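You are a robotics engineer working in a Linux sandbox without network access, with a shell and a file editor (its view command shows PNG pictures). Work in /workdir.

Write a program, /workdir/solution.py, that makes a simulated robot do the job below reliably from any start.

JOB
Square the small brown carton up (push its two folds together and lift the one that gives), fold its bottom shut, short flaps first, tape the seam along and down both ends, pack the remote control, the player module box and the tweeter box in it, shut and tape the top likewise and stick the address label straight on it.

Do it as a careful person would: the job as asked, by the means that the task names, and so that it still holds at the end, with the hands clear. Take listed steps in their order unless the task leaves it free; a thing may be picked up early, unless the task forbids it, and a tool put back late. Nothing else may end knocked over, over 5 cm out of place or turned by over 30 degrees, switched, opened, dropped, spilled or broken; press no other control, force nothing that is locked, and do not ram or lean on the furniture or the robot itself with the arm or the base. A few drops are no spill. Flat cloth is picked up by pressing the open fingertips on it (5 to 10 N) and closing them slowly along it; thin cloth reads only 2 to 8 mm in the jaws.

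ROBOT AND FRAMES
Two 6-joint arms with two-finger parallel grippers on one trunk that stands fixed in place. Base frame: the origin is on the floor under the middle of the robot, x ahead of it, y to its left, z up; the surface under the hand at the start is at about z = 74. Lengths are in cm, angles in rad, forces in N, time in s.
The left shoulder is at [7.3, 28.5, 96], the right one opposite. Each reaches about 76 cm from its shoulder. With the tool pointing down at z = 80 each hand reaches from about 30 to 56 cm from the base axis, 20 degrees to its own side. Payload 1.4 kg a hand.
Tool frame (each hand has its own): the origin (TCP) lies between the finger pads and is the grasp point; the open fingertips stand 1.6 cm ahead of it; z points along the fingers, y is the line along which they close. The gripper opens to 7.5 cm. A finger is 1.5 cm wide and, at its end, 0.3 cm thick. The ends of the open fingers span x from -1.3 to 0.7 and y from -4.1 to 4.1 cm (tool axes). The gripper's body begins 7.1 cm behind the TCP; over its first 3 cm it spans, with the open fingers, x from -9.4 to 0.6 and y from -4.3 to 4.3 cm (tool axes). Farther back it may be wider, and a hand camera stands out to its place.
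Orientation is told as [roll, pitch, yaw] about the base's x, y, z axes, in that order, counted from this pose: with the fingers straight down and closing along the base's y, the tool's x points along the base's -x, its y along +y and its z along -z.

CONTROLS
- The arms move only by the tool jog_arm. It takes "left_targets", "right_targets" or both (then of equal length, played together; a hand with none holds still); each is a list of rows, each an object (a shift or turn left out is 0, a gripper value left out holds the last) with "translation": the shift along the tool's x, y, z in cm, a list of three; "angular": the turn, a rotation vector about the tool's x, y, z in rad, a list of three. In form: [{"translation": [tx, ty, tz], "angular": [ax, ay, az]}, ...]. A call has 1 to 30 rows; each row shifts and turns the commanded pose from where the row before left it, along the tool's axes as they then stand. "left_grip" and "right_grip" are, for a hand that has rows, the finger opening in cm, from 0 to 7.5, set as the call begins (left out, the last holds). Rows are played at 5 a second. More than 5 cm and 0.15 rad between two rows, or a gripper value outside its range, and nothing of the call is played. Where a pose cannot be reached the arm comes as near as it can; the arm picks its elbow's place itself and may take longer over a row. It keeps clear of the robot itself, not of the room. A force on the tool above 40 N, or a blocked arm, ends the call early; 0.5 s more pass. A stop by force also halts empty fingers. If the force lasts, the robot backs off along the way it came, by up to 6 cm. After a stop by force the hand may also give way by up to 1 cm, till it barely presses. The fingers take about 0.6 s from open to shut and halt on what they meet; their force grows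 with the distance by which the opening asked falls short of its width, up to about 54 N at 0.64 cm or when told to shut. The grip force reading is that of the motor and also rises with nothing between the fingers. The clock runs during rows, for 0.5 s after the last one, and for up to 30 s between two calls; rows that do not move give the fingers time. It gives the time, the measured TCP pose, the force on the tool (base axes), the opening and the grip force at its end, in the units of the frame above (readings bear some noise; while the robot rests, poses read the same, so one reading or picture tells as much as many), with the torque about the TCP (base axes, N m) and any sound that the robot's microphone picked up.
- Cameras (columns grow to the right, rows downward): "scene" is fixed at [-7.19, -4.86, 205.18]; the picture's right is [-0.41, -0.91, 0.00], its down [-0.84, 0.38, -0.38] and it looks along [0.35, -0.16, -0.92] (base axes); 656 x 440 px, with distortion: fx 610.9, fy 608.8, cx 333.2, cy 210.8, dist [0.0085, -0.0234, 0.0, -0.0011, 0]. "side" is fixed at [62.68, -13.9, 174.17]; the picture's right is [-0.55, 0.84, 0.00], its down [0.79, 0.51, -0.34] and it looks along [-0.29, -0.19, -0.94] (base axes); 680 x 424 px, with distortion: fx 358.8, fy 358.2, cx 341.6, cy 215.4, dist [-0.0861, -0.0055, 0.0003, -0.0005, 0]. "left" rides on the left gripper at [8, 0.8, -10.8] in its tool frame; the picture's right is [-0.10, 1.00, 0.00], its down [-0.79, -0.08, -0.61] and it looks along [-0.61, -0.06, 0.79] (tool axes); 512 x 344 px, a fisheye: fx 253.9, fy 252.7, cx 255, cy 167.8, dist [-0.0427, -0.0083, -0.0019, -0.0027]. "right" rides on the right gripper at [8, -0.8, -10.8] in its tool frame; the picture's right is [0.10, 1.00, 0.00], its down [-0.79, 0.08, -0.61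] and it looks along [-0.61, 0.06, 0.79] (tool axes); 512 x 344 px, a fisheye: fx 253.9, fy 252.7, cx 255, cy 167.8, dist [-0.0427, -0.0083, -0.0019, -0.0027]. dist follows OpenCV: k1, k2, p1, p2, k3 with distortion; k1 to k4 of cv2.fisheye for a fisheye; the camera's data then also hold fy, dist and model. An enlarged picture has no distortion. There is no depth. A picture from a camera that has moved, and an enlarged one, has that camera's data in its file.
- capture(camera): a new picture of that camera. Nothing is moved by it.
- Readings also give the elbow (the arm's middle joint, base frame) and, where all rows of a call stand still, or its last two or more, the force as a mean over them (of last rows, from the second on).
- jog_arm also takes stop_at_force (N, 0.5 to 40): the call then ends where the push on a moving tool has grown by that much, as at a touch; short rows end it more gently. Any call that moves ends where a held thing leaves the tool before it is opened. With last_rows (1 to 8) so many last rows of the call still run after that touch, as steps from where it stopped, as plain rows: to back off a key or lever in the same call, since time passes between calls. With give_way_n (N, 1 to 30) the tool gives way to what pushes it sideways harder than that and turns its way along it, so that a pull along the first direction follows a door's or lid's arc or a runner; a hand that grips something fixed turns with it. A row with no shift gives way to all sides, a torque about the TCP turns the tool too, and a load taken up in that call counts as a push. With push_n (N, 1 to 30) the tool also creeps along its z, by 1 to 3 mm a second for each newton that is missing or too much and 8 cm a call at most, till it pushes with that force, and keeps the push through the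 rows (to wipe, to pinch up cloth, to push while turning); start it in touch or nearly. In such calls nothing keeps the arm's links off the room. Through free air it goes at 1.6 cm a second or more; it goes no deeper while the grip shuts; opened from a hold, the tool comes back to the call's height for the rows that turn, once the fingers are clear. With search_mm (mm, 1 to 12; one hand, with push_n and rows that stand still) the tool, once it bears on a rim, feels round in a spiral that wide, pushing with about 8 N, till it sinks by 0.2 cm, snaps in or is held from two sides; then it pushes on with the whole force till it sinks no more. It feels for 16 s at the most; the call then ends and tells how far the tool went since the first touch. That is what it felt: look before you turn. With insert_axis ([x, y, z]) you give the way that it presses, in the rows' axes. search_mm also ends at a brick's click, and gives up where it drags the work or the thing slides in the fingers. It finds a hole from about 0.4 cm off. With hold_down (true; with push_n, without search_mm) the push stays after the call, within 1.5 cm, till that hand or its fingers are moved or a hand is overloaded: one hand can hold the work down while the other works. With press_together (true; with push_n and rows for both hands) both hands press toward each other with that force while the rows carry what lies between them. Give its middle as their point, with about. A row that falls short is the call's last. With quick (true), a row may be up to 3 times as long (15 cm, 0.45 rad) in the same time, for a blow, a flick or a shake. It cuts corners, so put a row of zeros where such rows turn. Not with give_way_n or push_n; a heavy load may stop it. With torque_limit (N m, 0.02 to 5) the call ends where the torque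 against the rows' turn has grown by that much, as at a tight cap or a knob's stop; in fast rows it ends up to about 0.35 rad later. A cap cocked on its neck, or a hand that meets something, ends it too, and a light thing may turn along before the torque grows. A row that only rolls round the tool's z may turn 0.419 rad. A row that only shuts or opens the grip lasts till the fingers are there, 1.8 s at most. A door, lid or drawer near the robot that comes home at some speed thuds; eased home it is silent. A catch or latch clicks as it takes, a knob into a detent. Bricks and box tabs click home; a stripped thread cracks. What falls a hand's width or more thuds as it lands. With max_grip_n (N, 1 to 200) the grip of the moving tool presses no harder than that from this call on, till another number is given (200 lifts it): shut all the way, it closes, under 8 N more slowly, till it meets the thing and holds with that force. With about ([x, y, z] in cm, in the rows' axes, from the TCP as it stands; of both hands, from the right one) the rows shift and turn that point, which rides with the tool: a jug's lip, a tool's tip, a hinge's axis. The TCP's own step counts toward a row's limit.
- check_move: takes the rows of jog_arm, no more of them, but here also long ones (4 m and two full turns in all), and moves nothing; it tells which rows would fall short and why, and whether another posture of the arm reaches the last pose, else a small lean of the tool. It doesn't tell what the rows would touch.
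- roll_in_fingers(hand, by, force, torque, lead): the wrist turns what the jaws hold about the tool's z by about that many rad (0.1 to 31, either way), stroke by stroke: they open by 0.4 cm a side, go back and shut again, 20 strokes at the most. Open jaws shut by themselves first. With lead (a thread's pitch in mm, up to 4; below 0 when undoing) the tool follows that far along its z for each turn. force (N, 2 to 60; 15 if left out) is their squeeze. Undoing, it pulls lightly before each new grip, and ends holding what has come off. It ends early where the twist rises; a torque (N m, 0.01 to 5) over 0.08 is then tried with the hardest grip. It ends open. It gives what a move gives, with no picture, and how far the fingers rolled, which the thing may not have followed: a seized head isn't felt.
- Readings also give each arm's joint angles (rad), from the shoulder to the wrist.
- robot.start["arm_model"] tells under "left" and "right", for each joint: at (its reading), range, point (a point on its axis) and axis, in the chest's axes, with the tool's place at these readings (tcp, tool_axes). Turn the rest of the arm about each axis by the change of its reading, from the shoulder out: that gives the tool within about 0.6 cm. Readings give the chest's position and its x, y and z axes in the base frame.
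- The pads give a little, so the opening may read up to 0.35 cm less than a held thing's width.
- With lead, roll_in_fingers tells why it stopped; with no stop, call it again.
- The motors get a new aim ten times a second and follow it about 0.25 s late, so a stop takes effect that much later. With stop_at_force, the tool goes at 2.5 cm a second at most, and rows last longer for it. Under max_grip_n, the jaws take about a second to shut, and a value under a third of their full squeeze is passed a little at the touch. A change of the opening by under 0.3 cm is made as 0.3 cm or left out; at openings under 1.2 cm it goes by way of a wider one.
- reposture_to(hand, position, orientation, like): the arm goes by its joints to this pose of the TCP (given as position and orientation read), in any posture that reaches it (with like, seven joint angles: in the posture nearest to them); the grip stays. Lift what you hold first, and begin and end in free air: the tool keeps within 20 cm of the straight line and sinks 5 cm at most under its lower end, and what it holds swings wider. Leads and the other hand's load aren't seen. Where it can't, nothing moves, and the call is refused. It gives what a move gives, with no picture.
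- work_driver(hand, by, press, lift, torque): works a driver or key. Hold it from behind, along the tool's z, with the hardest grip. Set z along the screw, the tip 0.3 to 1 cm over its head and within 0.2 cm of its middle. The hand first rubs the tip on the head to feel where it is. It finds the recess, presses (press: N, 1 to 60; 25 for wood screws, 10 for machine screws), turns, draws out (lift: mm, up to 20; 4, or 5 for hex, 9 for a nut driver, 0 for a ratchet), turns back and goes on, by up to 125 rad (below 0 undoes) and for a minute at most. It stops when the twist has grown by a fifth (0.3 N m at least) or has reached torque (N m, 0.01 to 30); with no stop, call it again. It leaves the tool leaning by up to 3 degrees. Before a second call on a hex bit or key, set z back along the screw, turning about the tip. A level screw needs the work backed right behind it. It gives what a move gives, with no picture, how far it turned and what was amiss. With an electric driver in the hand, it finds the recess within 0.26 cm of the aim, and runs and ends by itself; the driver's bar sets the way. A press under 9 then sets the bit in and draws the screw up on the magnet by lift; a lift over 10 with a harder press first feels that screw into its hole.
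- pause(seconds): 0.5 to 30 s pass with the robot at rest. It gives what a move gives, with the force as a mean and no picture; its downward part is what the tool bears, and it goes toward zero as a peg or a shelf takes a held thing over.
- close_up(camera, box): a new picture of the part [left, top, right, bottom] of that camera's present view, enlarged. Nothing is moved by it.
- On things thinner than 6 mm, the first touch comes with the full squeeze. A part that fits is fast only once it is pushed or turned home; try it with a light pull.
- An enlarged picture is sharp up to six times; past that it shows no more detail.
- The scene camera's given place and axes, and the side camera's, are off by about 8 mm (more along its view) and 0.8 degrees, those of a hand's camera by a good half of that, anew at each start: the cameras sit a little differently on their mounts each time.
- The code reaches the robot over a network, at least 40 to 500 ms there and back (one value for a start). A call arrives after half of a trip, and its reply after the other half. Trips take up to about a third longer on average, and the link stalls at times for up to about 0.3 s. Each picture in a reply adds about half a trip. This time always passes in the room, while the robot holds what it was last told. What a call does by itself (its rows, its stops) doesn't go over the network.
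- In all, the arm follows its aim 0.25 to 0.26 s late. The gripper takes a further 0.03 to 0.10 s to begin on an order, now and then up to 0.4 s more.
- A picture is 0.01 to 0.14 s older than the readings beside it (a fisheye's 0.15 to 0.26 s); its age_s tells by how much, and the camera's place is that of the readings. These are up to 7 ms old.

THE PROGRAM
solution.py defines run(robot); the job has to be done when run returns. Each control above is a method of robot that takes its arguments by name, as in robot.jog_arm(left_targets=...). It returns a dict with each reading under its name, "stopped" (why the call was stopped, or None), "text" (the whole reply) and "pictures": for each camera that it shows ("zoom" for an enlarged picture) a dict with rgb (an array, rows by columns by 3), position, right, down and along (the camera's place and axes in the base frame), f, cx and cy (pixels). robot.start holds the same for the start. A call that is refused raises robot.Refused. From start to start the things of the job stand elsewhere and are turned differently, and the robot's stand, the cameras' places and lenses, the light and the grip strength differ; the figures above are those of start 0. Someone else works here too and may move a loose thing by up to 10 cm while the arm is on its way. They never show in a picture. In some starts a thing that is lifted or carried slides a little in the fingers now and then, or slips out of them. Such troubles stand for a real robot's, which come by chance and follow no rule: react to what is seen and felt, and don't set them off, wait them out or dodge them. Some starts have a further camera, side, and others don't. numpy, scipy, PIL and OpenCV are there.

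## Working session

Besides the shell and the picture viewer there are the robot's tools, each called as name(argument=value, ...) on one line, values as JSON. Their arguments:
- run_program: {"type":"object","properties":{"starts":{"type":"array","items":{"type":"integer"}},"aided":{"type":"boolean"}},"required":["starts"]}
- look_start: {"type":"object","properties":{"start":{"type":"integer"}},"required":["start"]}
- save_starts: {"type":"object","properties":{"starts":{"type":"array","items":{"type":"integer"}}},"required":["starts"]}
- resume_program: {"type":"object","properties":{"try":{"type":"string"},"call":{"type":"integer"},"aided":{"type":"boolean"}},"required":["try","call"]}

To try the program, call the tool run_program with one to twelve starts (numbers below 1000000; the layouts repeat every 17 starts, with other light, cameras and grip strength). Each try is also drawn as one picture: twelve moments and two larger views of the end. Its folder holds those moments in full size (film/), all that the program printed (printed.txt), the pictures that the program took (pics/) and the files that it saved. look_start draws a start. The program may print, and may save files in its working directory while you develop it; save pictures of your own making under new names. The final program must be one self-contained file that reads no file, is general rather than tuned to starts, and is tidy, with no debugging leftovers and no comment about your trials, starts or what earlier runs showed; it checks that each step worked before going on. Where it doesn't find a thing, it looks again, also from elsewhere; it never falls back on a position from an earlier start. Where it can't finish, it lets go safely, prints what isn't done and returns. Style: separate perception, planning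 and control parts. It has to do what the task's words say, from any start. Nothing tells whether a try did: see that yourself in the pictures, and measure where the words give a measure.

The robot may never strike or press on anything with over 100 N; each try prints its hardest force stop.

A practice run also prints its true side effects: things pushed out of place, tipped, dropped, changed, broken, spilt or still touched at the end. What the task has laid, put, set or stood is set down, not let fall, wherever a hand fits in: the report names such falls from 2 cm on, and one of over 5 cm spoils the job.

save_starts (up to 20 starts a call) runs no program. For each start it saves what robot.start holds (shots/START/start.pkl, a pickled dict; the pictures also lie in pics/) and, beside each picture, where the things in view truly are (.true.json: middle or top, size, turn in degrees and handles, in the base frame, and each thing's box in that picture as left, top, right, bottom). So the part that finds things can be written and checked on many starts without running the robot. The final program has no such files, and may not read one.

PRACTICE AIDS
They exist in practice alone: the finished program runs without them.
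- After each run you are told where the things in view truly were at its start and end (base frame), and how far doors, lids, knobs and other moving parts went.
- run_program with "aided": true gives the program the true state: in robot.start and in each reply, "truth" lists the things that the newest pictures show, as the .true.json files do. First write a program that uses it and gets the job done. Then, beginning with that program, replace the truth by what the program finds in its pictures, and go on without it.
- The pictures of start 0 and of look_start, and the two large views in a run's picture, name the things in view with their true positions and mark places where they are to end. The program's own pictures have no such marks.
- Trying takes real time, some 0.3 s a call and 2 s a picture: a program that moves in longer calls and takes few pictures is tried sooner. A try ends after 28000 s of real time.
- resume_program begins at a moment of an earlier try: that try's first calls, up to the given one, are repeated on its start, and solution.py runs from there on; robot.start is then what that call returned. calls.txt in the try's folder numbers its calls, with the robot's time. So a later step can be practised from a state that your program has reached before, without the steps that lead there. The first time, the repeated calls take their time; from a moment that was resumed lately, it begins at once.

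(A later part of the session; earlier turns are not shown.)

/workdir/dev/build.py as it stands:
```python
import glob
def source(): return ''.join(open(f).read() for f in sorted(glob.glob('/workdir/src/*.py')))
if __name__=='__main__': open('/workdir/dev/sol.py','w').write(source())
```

```bash
cd /workdir && wc -l src/*.py && cat solution.py && cat dev/dry.sh dev/all.sh
```

```text
   165 src/a_geometry.py
   312 src/b_models.py
   155 src/c1_pictures.py
   115 src/c2_search.py
   198 src/c3_fit.py
    69 src/c4_eyes.py
   237 src/c5_things.py
   199 src/d1_planning.py
   518 src/d2_plans.py
   200 src/d3_places.py
   232 src/e_control.py
   227 src/f_work.py
    35 src/g1_survey.py
    98 src/g2_things.py
   181 src/g3_carton.py
   181 src/g4_tape.py
    95 src/g5_pack.py
    52 src/h_run.py
  3269 total
import sys; sys.path.insert(0,'/workdir/dev')
from harness import *
G.abort=False; G.patience=6; G.tight=.3
def run(robot): auto(robot)
#!/bin/bash
cd /workdir; python3 dev/build.py && python3 dev/fake.py ${@:-0} 2>&1 | egrep -v "^[0-9]+ (F |fit|see)" | tail -${N:-4} | cut -c1-200
#!/bin/bash
cd /workdir; python3 dev/build.py
(python3 dev/fake.py 0 1 2 3 4 5 6 7 > tmp/all_a.txt 2>&1 &  python3 dev/fake.py 8 9 10 11 12 13 14 15 16 > tmp/all_b.txt 2>&1; wait)
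cat tmp/all_a.txt tmp/all_b.txt | egrep "${1:-FAIL|TROUB|^--|== end|Err|tight|siding}" | sed -E 's/^[0-9]+ //; s/tight //; s/carto //' | cut -c1-130 | uniq | tr '\n' ';' | sed 's/;--/\n/g'
```

```bash
cd /workdir && time dev/all.sh
```

```text
-- 0;siding twee l [41 -7] [57 9] 0s;siding play r [52 -10] [66 -24] 0s;siding remo r [53 -27] [66 0] 0s;siding remo r [66 0] [37 -38] 0s;pack1 remot lift -0.40 r:obst:lower1@11;siding play r [66 -24] [41 -40] 0s;siding twee r [57 9] [41 -38] 0s;== end t=992 cpu=24
 1;siding twee r [55 -5] [27 -48] 0s;siding remo r [50 -16] [66 0] 0s;siding remo r [66 0] [37 -36] 0s;siding play r [52 10] [37 -36] 0s;== end t=977 cpu=52
 2;siding remo r [49 15] [39 -54] 0s;siding play l [39 40] [41 10] 0s;siding twee l [31 22] [39 8] 0s;== end t=925 cpu=85
 3;siding twee l [38 -11] [45 6] 0s;siding remo r [50 -2] [36 -54] 0s;siding play r [52 -24] [57 0] 0s;siding play r [57 0] [37 -48] 0s;== end t=968 cpu=112
 4;siding twee l [36 -1] [51 18] 0s;siding remo l [50 3] [24 -6] 0s;siding play l [59 8] [41 2] 0s;siding twee l [51 18] [39 4] 0s;== end t=919 cpu=142
 5;siding play l [47 18] [54 21] 0s;siding twee l [52 7] [63 12] 0s;siding remo r [48 -2] [24 -42] 0s;siding play l [54 21] [25 -18] 0s;siding twee l [63 12] [25 -16] 0s;== end t=998 cpu=228
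 6;siding remo r [56 -10] [63 3] 0s;room remot lift 0.25 r:obst:lower1@9;siding remo r [63 3] [41 -44] 0s;siding play r [52 -1] [41 -44] 0s;siding twee l [70 -6] [47 -2] 0s;== end t=967 cpu=255
 7;siding twee l [33 -6] [45 18] 0s;siding remo r [48 -17] [24 -54] 0s;siding play l [49 8] [39 4] 0s;siding twee l [45 18] [37 4] 0s;== end t=966 cpu=326
 8;siding play r [32 -6] [63 -30] 0s;siding twee l [48 -6] [33 3] 0s;siding remo l [42 7] [43 8] 0s;siding play r [63 -30] [33 -42] 0s;== end t=938 cpu=34
 9;siding remo l [40 22] [41 10] 0s;siding play l [24 26] [41 10] 0s;siding twee l [32 34] [39 8] 0s;== end t=924 cpu=76
 10;siding remo l [38 -3] [54 18] 0s;siding remo l [54 18] [25 -12] 0s;siding play l [42 12] [43 6] 0s;siding twee l [58 5] [41 6] 0s;== end t=980 cpu=109
 11;siding play l [40 -0] [45 12] 0s;siding remo r [56 -10] [66 -27] 0s;siding remo r [66 -27] [37 -38] 0s;siding play r [45 12] [39 -36] 0s;siding twee l [56 10] [43 6] 0s;== end t=977 cpu=136
 12;siding remo l [46 34] [39 8] 0s;siding play l [36 23] [41 10] 0s;siding twee l [35 36] [39 8] 0s;== end t=930 cpu=172
 13;siding remo l [49 -3] [54 18] 0s;seal1 leave -0.46 r:self:set_down3@15;seal2 leave -0.46 r:self:set_down3@15;siding remo r [54 18] [57 -12] 1s;siding play l [55 7] [47 2] 0s;siding twee l [67 10] [43 2] 0s;seal3 leave -0.46 r:self:set_down3@15;seal4 leave -0.46 r:self:set_down3@15;== end t=961 cpu=204
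 14;siding remo r [45 -6] [27 -54] 0s;siding twee r [56 -20] [66 -6] 0s;siding play r [53 7] [39 -40] 0s;siding twee r [66 -6] [41 -38] 0s;== end t=989 cpu=237
 15;siding play r [30 -4] [54 -33] 0s;siding twee l [42 -5] [39 12] 0s;siding remo r [37 -14] [66 -21] 0s;square lift -0.15 r:obst:lower1@36;up2 lower -0.00 r:obst:leave9@32;siding remo r [66 -21] [35 -2] 0s;== end t=947 cpu=345
 16;siding remo l [40 -2] [48 21] 0s;siding twee l [48 1] [21 -6] 0s;siding play l [54 10] [57 12] 0s;siding remo l [48 21] [41 8] 0s;siding play l [57 12] [41 8] 0s;siding twee l [21 -6] [39 8] 0s;== end t=1015 cpu=389;
real	6m33.141s
user	11m41.989s
sys	0m13.498s
```

```bash
cd /workdir && cat src/g1_survey.py src/g2_things.py src/g5_pack.py src/h_run.py
```

```text
# =============================================================================
# The job: finding the things and calibrating the arms
# =============================================================================

def survey(work):
    world, eyes, arms, calibration = work.world, work.eyes, work.arms, work.calibration
    find_table(world, list(eyes.first.values()))
    world.carton = Carton(0, 0, 0, shear=FLAT).placed(world.table @ shift(52, 20))
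    work.seek('carton', list(eyes.first.values()))
    target, pictures = origin(world.carton.foot), []
    for hand in HANDS * 5:
        earlier = np.array([picture.joints[hand] for picture in pictures] + [arms.joints(hand)])

        def novelty(joints):
            return 2 * np.minimum(norm((joints[:, None] - earlier) * [1, 1, 1, 1.5, 1.5, .7]).min(1), 1.5)

        work.travel({hand: work.view(hand, target, 32, novelty)}, {hand: WIDE_OPEN})
        pictures += eyes.take(hand)
    around = work.look_around()
    for hand in HANDS:
        find_mount(calibration, [picture for picture in pictures + around if picture.camera == hand])
    if not calibrate(world, calibration, eyes.zoom(target, 26) + pictures):
        raise Trouble('the views of the carton do not agree')
    pictures = around + pictures[-4:]
    for picture in pictures:
        picture.place(calibration)
    find_table(world, pictures + list(eyes.first.values()))
    if 'leaflet' in world.places:
        recognise(world, 'leaflet', around, calibration)
    for name in (GUN, 'label', *BERTHS):
        work.seek(name, pictures)
    world.clutter = find_clutter(world, pictures)
    work.gun_home = work.gun_stand = world.places[GUN]


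# =============================================================================
# The job: taking things and putting them down
# =============================================================================

GOODS_GRIP, GUN_GRIP, LABEL_GRIP = 12, 200, 15


def load_of(name, foot, opening):
    """A thing as a load in jaws so far open. A box that has tumbled may be held by other faces than usual."""
    if name == GUN:
        return Load(name, foot, HANDLE_WIDTH, place_balls(GUN_LYING, GUN_BALLS), GUN_WEIGHT, apply(GUN_LYING, GUN_BALANCE))
    length, _, height = size = GOODS[name][0]
    width = size[np.argmin(abs(size - opening))]
    return Load(name, foot, width, np.array([[x, 0, height / 2, 2.4] for x in (2 - length / 2, 0, length / 2 - 2)]), .8)


def pick_up(work, hand, name, plan, busy=False):
    """Take a thing by a plan, whose stages are returned. If it slides in the fingers, it is taken anew."""
    arms, places, blocked = work.arms, work.world.places, []
    for _ in range(4):
        stages = work.approach(name, lambda place: shunning(plan(place), blocked), busy=busy)
        expected, opening = places[name], arms.opening(hand)
        work.play(stages, lower=.25)
        work.glance(name, 0)
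        if arms.miss(hand)[2] > .8:
            blocked.append(arms.aims[hand].pose)
        elif distance(expected, places[name])[0] < 1.3:
            held = inverse(arms.aims[hand].pose) @ expected
            arms.loads[hand] = load_of(name, held, arms.shut(GUN_GRIP if name == GUN else GOODS_GRIP, hand))
            if arms.holds(hand):
                work.world.held.add(name)
                work.world.lost.discard(name)
                work.play(stages, lift=.4)
                if not has_slid(work.regard(hand), held):
                    return stages
                put_down(work, hand, expected, busy)
                continue
            work.release(hand, places[name], opening)
        work.play(stages, ready=1)
        work.review()
        work.world.lost.add(name)
        work.look(name, stay=busy)
    raise Trouble(f'the {name} cannot be picked up')


def has_slid(load, before):
    apart, turned = distance(inverse(before), inverse(load.pose))
    return max(apart, 8 * turned) > (1.3 if load.name == GUN else 2.4)


def put_down(work, hand, place, busy=False):
    work.go_to(laying(hand, work.regard(hand), place), {hand: 0}, busy)
    stages = chosen(laying(hand, work.regard(hand), place), {hand: 0})
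    work.play(stages, set_down=.4)
    work.release(hand, place, work.arms.opening(hand) + 2.4)
    work.play(stages, leave=.7)


def set_aside(work, name, zone=Boxes(), taker=None):
    hand, goal = siding(work.calibration, work.world, name, zone, taker)
    stages = pick_up(work, hand, name, lambda place: carrying(hand, name, place, goal))
    landing = stages['set_down'][hand][-1].pose @ work.arms.loads[hand].pose
    put_down(work, hand, goal @ turn(Z, np.pi * (landing[:3, 0] @ goal[:3, 0] < 0)) @ RESTS[name][rest_of(name, landing)])


def make_way(work, name, ways):
    """Set aside the one of the goods that most hinders these ways to work on a thing. Tells whether any did."""
    world = work.world
    numbers, free = choose(work.calibration, ways, world.obstacles(name, *GOODS))
    rooms = {other: work.room(ways, name, *GOODS.keys() - {other}) for other in world.goods() if other not in {name, *work.immovable}}
    if not rooms or min(rooms.values()) > min(free - .5, .5):
        return False
    hindrance, before = min(rooms, key=rooms.get), work.immovable
    work.immovable = before | {name, hindrance}
    set_aside(work, hindrance, footprint(work.calibration, ways, numbers) + work_zone(work.spot))
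    work.immovable = before
    return True


def let_go(work):
    """Draw the hands back from whatever they touch, and put back what they still hold. A label has to stay in the hand."""
    arms = work.arms
    for hand in HANDS:
        pose = arms.pose(hand)
        if hand in arms.loads and not arms.holds(hand):
            work.world.lost |= {arms.loads[hand].name} - {'label'}
            work.release(hand, on_table(*planar(pose @ arms.loads[hand].pose)), 2.5)
        arms.move({hand: [pose]}, .5)
        if hand not in arms.loads and .1 < arms.opening(hand) < 1:
            arms.grip({hand: 2.5})
    for hand in HANDS:
        work.play(work.plan(backing_off(hand, arms.pose(hand), arms.opening(hand))), leave=.5)
        arms.trim(hand)
    for hand, load in list(arms.loads.items()):
        if load.name != 'label':
            put_down(work, hand, work.world.places[load.name])


# =============================================================================
# The job: packing and labelling
# =============================================================================

def is_packed(work, name):
    pictures = work.peer(origin(work.world.carton.middle), Z)
    work.sight('carton', pictures)
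    return shows_packed(work.world.carton, name, pictures)


def pack(work, name):
    arms, world = work.arms, work.world
    world.carton = read_flaps(world, work.judge())
    centre(work)
    for flaps in (LONG_FLAPS, SHORT_FLAPS):
        spread(work, flaps)
    if not work.glance(name) and is_packed(work, name):
        del world.places[name]
        return
    work.look(name)
    stows = {hand: work.room(stowing(world.carton, hand, name), 'carton') for hand in HANDS}
    grasps = {hand: work.room(grasping(world.places[name], hand, name), *GOODS) for hand in HANDS}
    hand = max(HANDS, key=lambda hand: (min(stows[hand], .5), grasps[hand]))
    if grasps[hand] < .3:
        set_aside(work, name, taker=hand)
    pick_up(work, hand, name, partial(grasping, hand=hand, name=name))
    held = arms.loads[hand].pose
    stages = work.approach('carton', partial(stowing, hand=hand, name=name))
    if has_slid(work.regard(hand), held):
        raise Trouble(f'the {name} slides in the fingers')
    if not arms.lower(hand, stages['lower'][hand]) or not arms.holds(hand):
        arms.move({hand: [raised(arms.pose(hand), 2), *stages['ready'][hand]]}, .4)
        raise Trouble(f'the {name} does not go into the carton')
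    work.play(stages, set_down=.3)
    world.lost.add(name)
    work.release(hand, world.carton.foot, arms.opening(hand) + 1.6)
    work.play(stages, leave=.5)
    if not is_packed(work, name):
        raise Trouble(f'the {name} does not show in the carton')
    del world.places[name]


def take_label(work, hand, roll, skew):
    stages = work.approach('label', partial(peeling, hand=hand, roll=roll, skew=skew))
    work.play(stages, reach=.4)
    work.arms.shut(LABEL_GRIP, hand)
    shape = np.array([[x, y, -.5, 1.8] for x in (-1.5, 1, 3.5) for y in (-1.5, 1.5)])
    work.arms.loads[hand] = Load('label', inverse(label_grip(0, roll, skew)), 0, shape)
    work.play(stages, peel=.3)


def lay_label(work, hand, roll, skew, half):
    arms, world = work.arms, work.world
    stages = work.approach('carton', partial(labelling, hand=hand, roll=roll, skew=skew, half=half))
    seat = label_seat(world.carton, hand, half)
    expected = raised(seat, arms.pose(hand)[2, 3] - seat[2, 3])
    seen = fit_label(world, expected, .62, [picture for picture in work.watch('carton') if picture.camera != hand], work.calibration)
    if seen is not None:
        displace(stages, hand, expected @ inverse(seen))
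    elif recognise(world, 'label', work.watch('label'), work.calibration):
        work.release(hand, world.places['label'], 3)
        raise Trouble('the label stays on its feeder')
    work.play(stages, ready=.5, lay=.3, press=.4)
    work.release(hand, world.places['label'], .8)
    work.play(stages, free=.4, leave=.7)


def stuck_label(work):
    """The label's pose on the lid, or None."""
    (hand, _, _), half = work.label_hold
    pictures = work.peer(origin(work.world.carton.top), Z)
    work.sight('carton', pictures)
    return fit_label(work.world, label_seat(work.world.carton, hand, half), 0, pictures, work.calibration)


def stick_label(work):
    world, stuck = work.world, None
    if work.label_hold and not work.arms.loads:
        stuck = stuck_label(work)
    if stuck is None:
        if not work.arms.loads:
            centre(work)
            spot, *work.label_hold = label_hold(work.calibration, world)
            bring(work, spot)
            take_label(work, *work.label_hold[0])
        lay_label(work, *work.label_hold[0], work.label_hold[1])
        stuck = stuck_label(work)
    if stuck is None:
        raise Trouble('the label does not show on the lid')
    on_lid = inverse(world.carton.top) @ stuck
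    dabs = work.approach('carton', *(partial(smoothing, label=on_lid, hand=hand) for hand in (RIGHT, LEFT)))
    for stage in dabs.values():
        work.arms.move(stage, .25)


# =============================================================================
# The job: its steps in their order
# =============================================================================

def stand_clear(work):
    work.look_around(dict.fromkeys(HANDS, origin(work.world.carton.top)))


STEPS = (('find the things', survey),
         ('make room', make_room),
         ('square the carton up', square_up),
         ('stand it bottom up', stand_up),
         ('shut the bottom and tape it from one end', seal),
         ('turn it end for end', turn_about),
         ('tape the bottom from the other end', seal),
         ('stand it on its bottom', stand_up),
         *((f'pack the {name}', partial(pack, name=name)) for name in BERTHS),
         ('shut the top and tape it from one end', seal),
         ('turn it end for end', turn_about),
         ('tape the top from the other end', seal),
         ('stick the label on', stick_label),
         ('take the hands clear', stand_clear))
ATTEMPTS = 7


def persist(work, step):
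    """Do a step; after trouble, let go and take it up again. Returns the last trouble if it cannot be done."""
    work.immovable = set()
    for _ in range(ATTEMPTS):
        try:
            work.review()
            if work.outcomes:
                work.judge()
            step(work)
            return None
        except Trouble as trouble:
            last = trouble
        for _ in range(3):
            with suppress(Trouble):
                let_go(work)
                break
    return last


def run(robot):
    work = Work(robot)
    for number, (_, step) in enumerate(STEPS):
        if trouble := persist(work, step):
            print(f'Stopped because {trouble}. Not done: ' + '; '.join(what for what, _ in STEPS[number:]) + '.')
            return
```

```bash
cd /workdir && cat src/d1_planning.py src/d3_places.py
```

```text
# =============================================================================
# Planning: hand postures, and clear ways between them
# =============================================================================

AMPLE = 3.
# The nearer a part of the finger is to its tip, the closer it may come to things.
FINGER_SLACK = np.repeat([9, 3, 1.7, 1.7, .7, .7, .5, .3], 2)
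CLOSE_SLACK = np.r_[FINGER_SLACK + 1.7, [2.] * 9]
NO_SLACK = np.zeros(0)
JOINT_LEVERS = np.array([40., 40, 35, 30, 30, 25])


class Trouble(Exception):
    """Something cannot be done, or did not go as planned."""


@dataclass
class Aim:
    """A tool pose, and the force and torque that the tool is to exert there."""
    pose: np.ndarray
    wrench: np.ndarray = field(default_factory=lambda: np.zeros(6))


def pushing(pose, force, point=TIP):
    return Aim(pose, wrench_at(pose, point, force))


def as_aims(way):
    return [aim if isinstance(aim, Aim) else Aim(aim) for aim in way]


class Ways:
    """Alternative ways for a hand to do something, as named stages of stacked aims or bare poses.

    Besides the room, the arm has to avoid some parts of the thing that it works on.
    The swept points are those that this thing passes through. The hand may bear a weight at a point of the tool.
    """

    def __init__(self, opening, liking, avoid=Boxes(), swept=np.zeros((0, 3)), load=None, slack=FINGER_SLACK, borne=(TIP, vec()), **stages):
        self.opening, self.avoid, self.swept, self.load, self.slack = opening, avoid, swept, load, slack
        self.stages = {name: as_aims(way) for name, way in stages.items()}
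        aims = [aim for way in self.stages.values() for aim in way]
        self.poses = np.stack(np.broadcast_arrays(*(aim.pose for aim in aims)), 1)
        self.wrenches = np.stack([np.broadcast_to(aim.wrench, (len(self.poses), 6)) for aim in aims], 1) + wrench_at(self.poses, *borne)
        self.liking = np.broadcast_to(liking, len(self.poses))

    def stage(self, name, number):
        count = len(self.poses)
        return [Aim(np.broadcast_to(aim.pose, (count, 4, 4))[number], np.broadcast_to(aim.wrench, (count, 6))[number])
                for aim in self.stages[name]]


def chosen(ways, numbers):
    """For each stage of the ways with these numbers, each hand's aims."""
    return {name: {hand: ways[hand].stage(name, number) for hand, number in numbers.items()}
            for name in next(iter(ways.values())).stages}


def shunning(ways, poses):
    """The same ways, with less liking for those that come close to these tool poses."""
    for options, pose in product(ways.values(), poses):
        apart, turned = distance(options.poses, pose)
        options.liking = options.liking - 4 * (apart + 10 * turned < 2).any(1)
    return ways


def displace(stages, hand, motion):
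    """Move all aims of a hand by a small motion in the room."""
    for ways in stages.values():
        ways[hand] = [replace(aim, pose=motion @ aim.pose) for aim in ways[hand]]


def leeway(gaps):
    """The room that a gap amounts to where the robot keeps clear of itself by its own reckoning."""
    return 3 * (gaps - .6)


def arm_gaps(some, others, slack):
    """For each of an arm's balls, the room to those of the other arm."""
    gaps = ball_gaps(some, others)
    gaps[..., :len(slack)] += slack
    return np.minimum(gaps, leeway(ball_gaps(some[..., 4:], others[..., 4:])))


def clearances(balls, obstacles, others=None, slack=NO_SLACK, avoid=Boxes()):
    """How far each ball of an arm stays from the table, the robot, the thing that it works on, the obstacles and other balls."""
    centres, reckoned, eased = balls[..., :3], balls[..., :UPPER_ARM.start, 4:], np.pad(slack, (0, balls.shape[-2] - len(slack)))
    gaps = np.minimum((avoid + TRUNK + TABLE).gap(centres) + eased, obstacles.gap(centres) + np.minimum(eased, .7)) - balls[..., 3]
    gaps[..., UPPER_ARM] += [0, 3, 9]
    if others is not None:
        gaps = np.minimum(gaps, arm_gaps(balls, others, slack))
    loose = np.r_[:HAND_BALLS, UPPER_ARM.stop:balls.shape[-2]]
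    for part, room in ((loose, ball_gaps(balls[..., loose, :], balls[..., UPPER_ARM, :]) + 1),
                       (slice(HAND_BALLS), leeway(ball_gaps(reckoned[..., :HAND_BALLS, :], balls[..., UPPER_ARM, 4:]))),
                       (slice(UPPER_ARM.start), leeway(TRUNK.gap(reckoned[..., :3]) - reckoned[..., 3]))):
        gaps[..., part] = np.minimum(gaps[..., part], room)
    return gaps


def rate(arm, ways, obstacles, others):
    """The ways within reach, best first: their numbers, their least room and the arm's balls."""
    joints, room = arm.solve(ways.poses)
    room = room.min(1, initial=AMPLE)
    numbers = np.argsort(-worth(room) - ways.liking)[:np.clip(np.sum(room > -.5), 10, 300)]
    lead = (1 + FLEX) * deflection(arm.hand, joints[numbers], ways.wrenches[numbers])
    balls = arm.balls(joints[numbers], ways.opening, ways.load, lead)
    room = np.minimum(room[numbers], clearances(balls, obstacles, others, ways.slack, ways.avoid).min((1, 2)))
    order = np.argsort(-worth(room) - ways.liking[numbers])[:16]
    return numbers[order], room[order], balls[order]


def worth(room):
    """Room is worth the more the scarcer it is."""
    return room + 4 * np.minimum(room, .7)


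def choose(calibration, ways, obstacles, others=None):
    """The number of the best way for each hand, and the least room that these leave."""
    rated = {hand: rate(calibration.arm(hand), options, obstacles, others) for hand, options in ways.items()}
    swept = min((obstacles + TRUNK).gap(options.swept).min(initial=AMPLE) for options in ways.values())
    if len(rated) == 1:
        (hand, (numbers, room, _)), = rated.items()
        return {hand: numbers[0]}, min(room[0], swept)
    (left, left_room, left_balls), (right, right_room, right_balls) = rated[LEFT], rated[RIGHT]
    gaps = arm_gaps(left_balls[:, None], right_balls[None], np.minimum(FINGER_SLACK, 1.5))
    room = np.minimum(np.minimum(left_room[:, None], right_room), gaps.min((2, 3)) - .5)
    i, j = peak(worth(room) + (ways[LEFT].liking[left] + np.minimum(left_room, 1))[:, None] + ways[RIGHT].liking[right] + np.minimum(right_room, 1))
    return {LEFT: left[i], RIGHT: right[j]}, min(room[i, j], swept)


def stride(first, last):
    """About how far an arm's parts move between two sets of joint angles."""
    return norm((last - first) * JOINT_LEVERS)


def detours(arm, first, last):
    """Joint angles to pass through where the straight way is blocked."""
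    ends = arm.pose(np.array([first, last]))
    up, back = grid([0, 4, 9, 15, 22], [0, 5, 10])
    raised, room = arm.solve((shift(z=up) @ ends[:, None] @ shift(z=-back)).reshape(-1, 4, 4))
    chance = np.random.default_rng(0)
    between = first + chance.random((110, 1)) * (last - first)
    between += [0, -.25, -.1, 0, 0, 0] + chance.normal(size=(110, 6)) * np.linspace(.15, .7, 110)[:, None]
    return np.clip(np.concatenate([raised[room > -7], between]), JOINT_LOW + .08, JOINT_HIGH - .08)


def route(arm, first, last, opening, load, obstacles, others):
    """The corners of a clear way from one set of joint angles to another, or None."""
    def gaps(joints):
        return clearances(arm.balls(joints, opening, load), obstacles, others)

    def clear(joints, margin):
        eased = end_gaps + (min(.1, margin / 12) * stride(ends, joints[:, None]) - .5)[..., None]
        return np.all(gaps(joints) > np.minimum(eased.min(1), margin), 1)

    def passable(a, b, margin):
        return clear(np.linspace(a, b, int(stride(a, b) / 2) + 3), margin).all()

    ends = np.array([first, last])
    end_gaps = gaps(ends)
    if passable(first, last, 2.5):
        return ends
    for margin in (2.5, 1.2, .5):
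        nodes = np.concatenate([ends, detours(arm, first, last)])
        nodes = nodes[clear(nodes, margin)]
        costs = stride(nodes[:, None], nodes) + 6
        proven = set()
        for _ in range(400):
            before = dijkstra(costs, indices=1, return_predecessors=True)[1]
            if before[0] < 0:
                break
            way = [0]
            while way[-1] != 1:
                way.append(before[way[-1]])
            for a, b in set(zip(way, way[1:])) - proven:
                if not passable(nodes[a], nodes[b], margin):
                    costs[a, b] = costs[b, a] = 0
                    break
                proven.add((a, b))
            else:
                return nodes[way]
    return None


def viewing(target, ranges, slopes, bearings, rolls):
    """Tool poses that hold the hand's camera on a target, from all these places."""
    far, slope, bearing, roll = grid(ranges, slopes, bearings, rolls)
    return (at(target) @ posture(bearing, QUARTER - slope) @ shift(z=-far) @ turn(Z, roll)
            @ turn(Y, -np.arcsin(GAZE[0])) @ at(-Calibration.LENS))


def in_step(routes):
    """The routes with corners added, so that all take equally many steps."""
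    lengths = {hand: np.r_[0, np.cumsum(stride(way[:-1], way[1:]) + 1e-6)] for hand, way in routes.items()}
    shares = np.unique(np.concatenate([length / length[-1] for length in lengths.values()]))
    return {hand: np.transpose([np.interp(shares * lengths[hand][-1], lengths[hand], angles) for angles in way.T])
            for hand, way in routes.items()}


# =============================================================================
# Planning: where on the table to work
# =============================================================================

ENOUGH = 2.2
# Where the carton is laid down when it is turned over, from the work spot: as a rule, and where room is scarce.
BEDS = shift(y=3), turn(Z, -.5), turn(Z, -.5) @ shift(-4)
# The strokes that turn the carton end for end: the angle reached, and the walls that are pinched.
HALF_TURN = (.87, 0), (2.27, -1), (np.pi, -2)


def best_place(calibration, candidates, likings, plans, obstacles, enough=ENOUGH, most=500):
    """The candidate with the best sum of its liking and of the least room that the plans for it leave.

    Where a plan is a list, the best of these ways counts.
    """
    best = -np.inf, None, None
    for number in np.argsort(-likings)[:most]:
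        room, untried = enough, plans(candidates[number])
        while worth(room) + likings[number] > best[0] + .15 and (plan := next(untried, None)):
            room = min(room, max(choose(calibration, ways, obstacles)[1] for ways in (plan if isinstance(plan, list) else [plan])))
        if worth(room) + likings[number] > best[0] + .15:
            best = worth(room) + likings[number], candidates[number], room
    if best[1] is None or best[2] < -1.5:
        raise Trouble('there is no place with enough room')
    return best[1]


def work_zone(spot):
    """The part of the table that the carton and the hands need at the work spot."""
    return standing(spot @ shift(y=1), vec(33, 29, 20))


def squaring_zone(carton, goal):
    zone = standing(goal, vec(44, 10, 20))
    for foot in blend(carton.foot, goal, [.33, .67, 1]):
        zone += standing(foot, vec(35, 24.5, 20))
    return zone


def footprint(calibration, ways, numbers):
    """The part of the table that is under the low parts of the hands on these ways, or under what they move."""
    points = []
    for hand, number in numbers.items():
        arm = calibration.arm(hand)
        balls = arm.balls(arm.solve(ways[hand].poses[number])[0], ways[hand].opening)
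        points += [balls[balls[..., 2] - balls[..., 3] < TABLE_Z + 6][:, :2], ways[hand].swept[:, :2]]
    cells = 4 * np.unique(np.rint(np.concatenate(points) / 4), axis=0)
    return Boxes(shift(*cells.T, TABLE_Z + 3), [[7, 7, 8]] * len(cells))


def reaches_into(world, name, zone, depth=0.):
    return zone.gap(bulk(name, world.places[name]).rim_points()).min() < .1 - depth


def in_the_way(world, zone, moved=()):
    """The goods that reach into a zone. Those that have been moved out of it may graze it."""
    return [name for name in world.goods() if reaches_into(world, name, zone, name in moved)]


def work_spot(calibration, world):
    """Where both hands can turn, shut and tape the carton, and where they can lay it down."""
    def plans(choice):
        spot, bed = choice
        upended = Carton(*planar(spot), upright=True, flaps=SHUT + OPEN)
        for name in BERTHS:
            yield [stowing(replace(upended, flaps=OPEN + SHUT), hand, name) for hand in HANDS]
        yield tipping(upended, bed)
        yield [raising(upended.rolled().placed(bed), spot, hand) for hand in HANDS]
        for shut in (replace(upended, flaps=SHUT + SHUT), upended):
            yield taping(shut)
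            yield creasing(shut.folded({NEAR: 0}))
            yield tucking(shut.folded(dict(enumerate(OPEN))))
            yield creasing_far(shut.folded({NEAR: CREASED, FAR: 0}))
            yield closing_far(shut.folded({NEAR: .55, FAR: .8}))
            yield sliding(shut, spot @ turn(Z, .8), 0)
            yield holding(shut.folded({NEAR: 0, FAR: 0}))
            yield pressing(shut.folded({NEAR: .5}))
        yield truing(replace(upended, flaps=OPEN + OPEN), spot)

    x, y, yaw = grid(span(28, 44, 2), span(-24, 0, 2), np.radians(span(-105, -80, 5)))
    spots, obstacles = on_table(x, y, yaw), world.obstacles('carton', *GOODS)
    rims = apply(spots[:, None], ring(12.5, 13, vec()) + Z)
    inset = world.inset(rims).min(1)
    fits = (inset > 0) & (obstacles.gap(rims).min(1) > 1)
    likings = .2 * np.minimum(inset, 5) - .04 * abs(x - 39) - .02 * abs(y + 12) - 2 * abs(yaw + 1.62)
    likings = likings[fits] - [.3 * len(in_the_way(world, work_zone(spot))) for spot in spots[fits]]
    return best_place(calibration, [(spot, spot @ bed) for bed in BEDS for spot in spots[fits]],
                      np.concatenate([likings - 2.5 * (bed is not BEDS[0]) for bed in BEDS]), plans, obstacles)


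def squaring_spot(calibration, world, spot):
    """Where the flat carton is to lie so that both its folds are in reach; if possible, to be raised from there."""
    carton = world.carton

    def plans(choice):
        near, goal = choice
        tube = replace(carton, shear=QUARTER).placed(goal @ shift(-WIDTH / 2))
        yield squeezing(carton.placed(goal))
        yield [raising(tube, spot, hand) for hand in HANDS] if near else sliding(tube, tube.foot @ shift(5), 0)
        yield bending(replace(carton, shear=.6).placed(goal @ shift(-1.2)))

    along, across, yaw = grid(span(-14, 14, 2), span(-6, 8, 2), np.radians(span(-40, 10, 10)))
    goals, obstacles = spot @ turn(Z, yaw) @ shift(along, across), world.obstacles('carton', *GOODS)
    rims = np.array([passing(carton.boxes().rim_points(), carton.foot, blend(carton.foot, goal, [1, .67, .33])) for goal in goals])
    fits = (world.inset(rims).min(1) > -3) & (obstacles.gap(rims).min(1) > 1)
    likings = -.04 * np.hypot(along - 7, across) - 1.2 * abs(yaw)
    likings = likings[fits] - [.3 * len(in_the_way(world, squaring_zone(carton, goal) + work_zone(spot))) for goal in goals[fits]]
    return best_place(calibration, list(product((True, False), goals[fits])), np.r_[likings, likings - 3], plans, obstacles)[1]


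def raising_spot(calibration, world, spot):
    """From where a hand can raise the lying carton; if possible, from where it is."""
    carton, obstacles = world.carton, world.obstacles('carton', *GOODS)

    def plans(goal):
        yield [raising(carton.placed(goal), spot, hand) for hand in HANDS]
        if goal is not goals[0]:
            yield sliding(carton.placed(goal), goal, 0)

    along, across, yaw = grid(span(-8, 8, 2), span(-3, 7, 2), np.radians(span(-60, 10, 10)))
    goals = [carton.foot, *spot @ turn(Z, yaw) @ shift(along, across)]
    likings = np.r_[1.5, -.04 * np.hypot(along, across - 3) - 1.2 * abs(yaw)]
    return best_place(calibration, goals, likings, plans, obstacles, 1.8)


def siding(calibration, world, name, zone, taker):
    """A hand that can move a thing out of a zone, and a place for it; with a taker, one for that hand to grasp it at."""
    place, obstacles = world.places[name], world.obstacles(name)
    rooms = {hand: choose(calibration, carrying(hand, name, place, place), obstacles)[1] for hand in HANDS}
    hands = [hand for hand in HANDS if rooms[hand] >= min(max(rooms.values()), 1)]

    def plans(choice):
        if taker:
            yield grasping(choice[1], taker, name)
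        yield carrying(choice[0], name, place, choice[1])

    step = 2 if taker else 3
    goals = on_table(*grid(span(21, 69, step), span(-54, 42, step), span(0, 2.6, .52)))
    rims = passing(bulk(name, place).rim_points(), footing(name, place), [goals])
    room = np.minimum(np.minimum((obstacles + TRUNK).gap(rims), world.inset(rims) + .5), zone.gap(rims) + 1.5).min(1)
    if taker:
        room[calibration.arm(taker).solve(goals[:, None] @ packing_grip(name, symmetries(name)))[1].max(1) < .5] = 0
    goals, room = goals[room > 2], room[room > 2]
    likings = np.concatenate([.5 * np.minimum(room, 6) - .01 * distance(place, goals)[0]
                              - .1 * abs(norm((origin(goals) - SHOULDER[hand])[:, :2]) - 40) for hand in hands])
    return best_place(calibration, list(product(hands, goals)), likings, plans, obstacles, min(max(rooms.values()), ENOUGH))


def gun_stand(calibration, world, zone, place):
    """Where the gun can be slid to from a place, so that the hand can take it the way that taping needs."""
    def plans(goal):
        yield taking_gun(goal)
        yield shifting_gun(place, goal)

    x, y, yaw = grid(span(-12, 16, 4), span(-16, 12, 4), span(-2, 2, .25))
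    goals = shift(x, y) @ place @ at(HUB) @ turn(Z, yaw) @ at(-HUB)
    rims, obstacles = passing(bulk(GUN, place).rim_points(), place, [goals]), world.obstacles(GUN)
    fits = np.minimum((obstacles + TRUNK).gap(rims), world.inset(rims)).min(1) > 1
    likings = -.04 * np.hypot(x, y) - .4 * abs(yaw) - .5 * (np.hypot(x, y) + abs(yaw) > 0) - 5 * (zone.gap(rims).min(1) < 1)
    return best_place(calibration, goals[fits], likings[fits], plans, obstacles)


def righting_place(calibration, world):
    """Where the fallen gun can be tipped over; else where it can be dragged for that, or at least into more room."""
    place, obstacles = world.places[GUN], world.obstacles(GUN)

    def plans(choice):
        kind, goal = choice
        if kind == 1:
            yield righting(goal, righted(goal, footing(GUN, goal)))
        yield righting(place, goal)

    x, y, yaw = grid(span(-15, 15, 5), span(-15, 15, 5), span(-2.4, 2.4, .4))
    feet = shift(x, y) @ footing(GUN, place) @ turn(Z, yaw)
    goals, kinds = np.concatenate([righted(place, feet), *[feet @ inverse(footing(GUN, place)) @ place] * 2]), np.repeat(range(3), len(feet))
    rims = passing(bulk(GUN, place).rim_points(), place, [goals])
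    room = np.minimum((obstacles + TRUNK).gap(rims), world.inset(rims) - 1).min(1)
    likings = (.4 * np.minimum(room, 8) - np.tile(.04 * np.hypot(x, y) + .3 * abs(yaw), 3) - 4 * kinds
               - .2 * (kinds == 2) * abs(norm((origin(goals) - SHOULDER[RIGHT])[:, :2]) - 40))
    return best_place(calibration, list(zip(kinds[room > .5], goals[room > .5])), likings[room > .5], plans, obstacles, 1, 1500)[1]


def label_hold(calibration, world):
    """Where the carton is to stand, which hand is to take the label and how, and the half of the lid for it."""
    carton = world.carton

    def plans(choice):
        spot, grip, half = choice
        yield peeling(world.places['label'], *grip, carton.placed(spot).boxes())
        yield labelling(carton.placed(spot), *grip, half)

    spots = [carton.foot] + [spot for spot in carton.foot @ shift([0, -9, 9, -9, 9], [-7, 0, 0, -6, -6])
                             if world.inset(origin(spot)) > 12
                             and choose(calibration, sliding(carton, spot, 0), world.obstacles('carton'))[1] > 1]
    choices = list(product(spots, product(HANDS, (-QUARTER, QUARTER), span(-.6, .6, .2)), (-1, 1)))
    likings = np.array([-3 * abs(skew) - 2 * (spot is not spots[0]) for spot, (_, _, skew), _ in choices])
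    return best_place(calibration, choices, likings, plans, world.obstacles('label', 'carton'))
```

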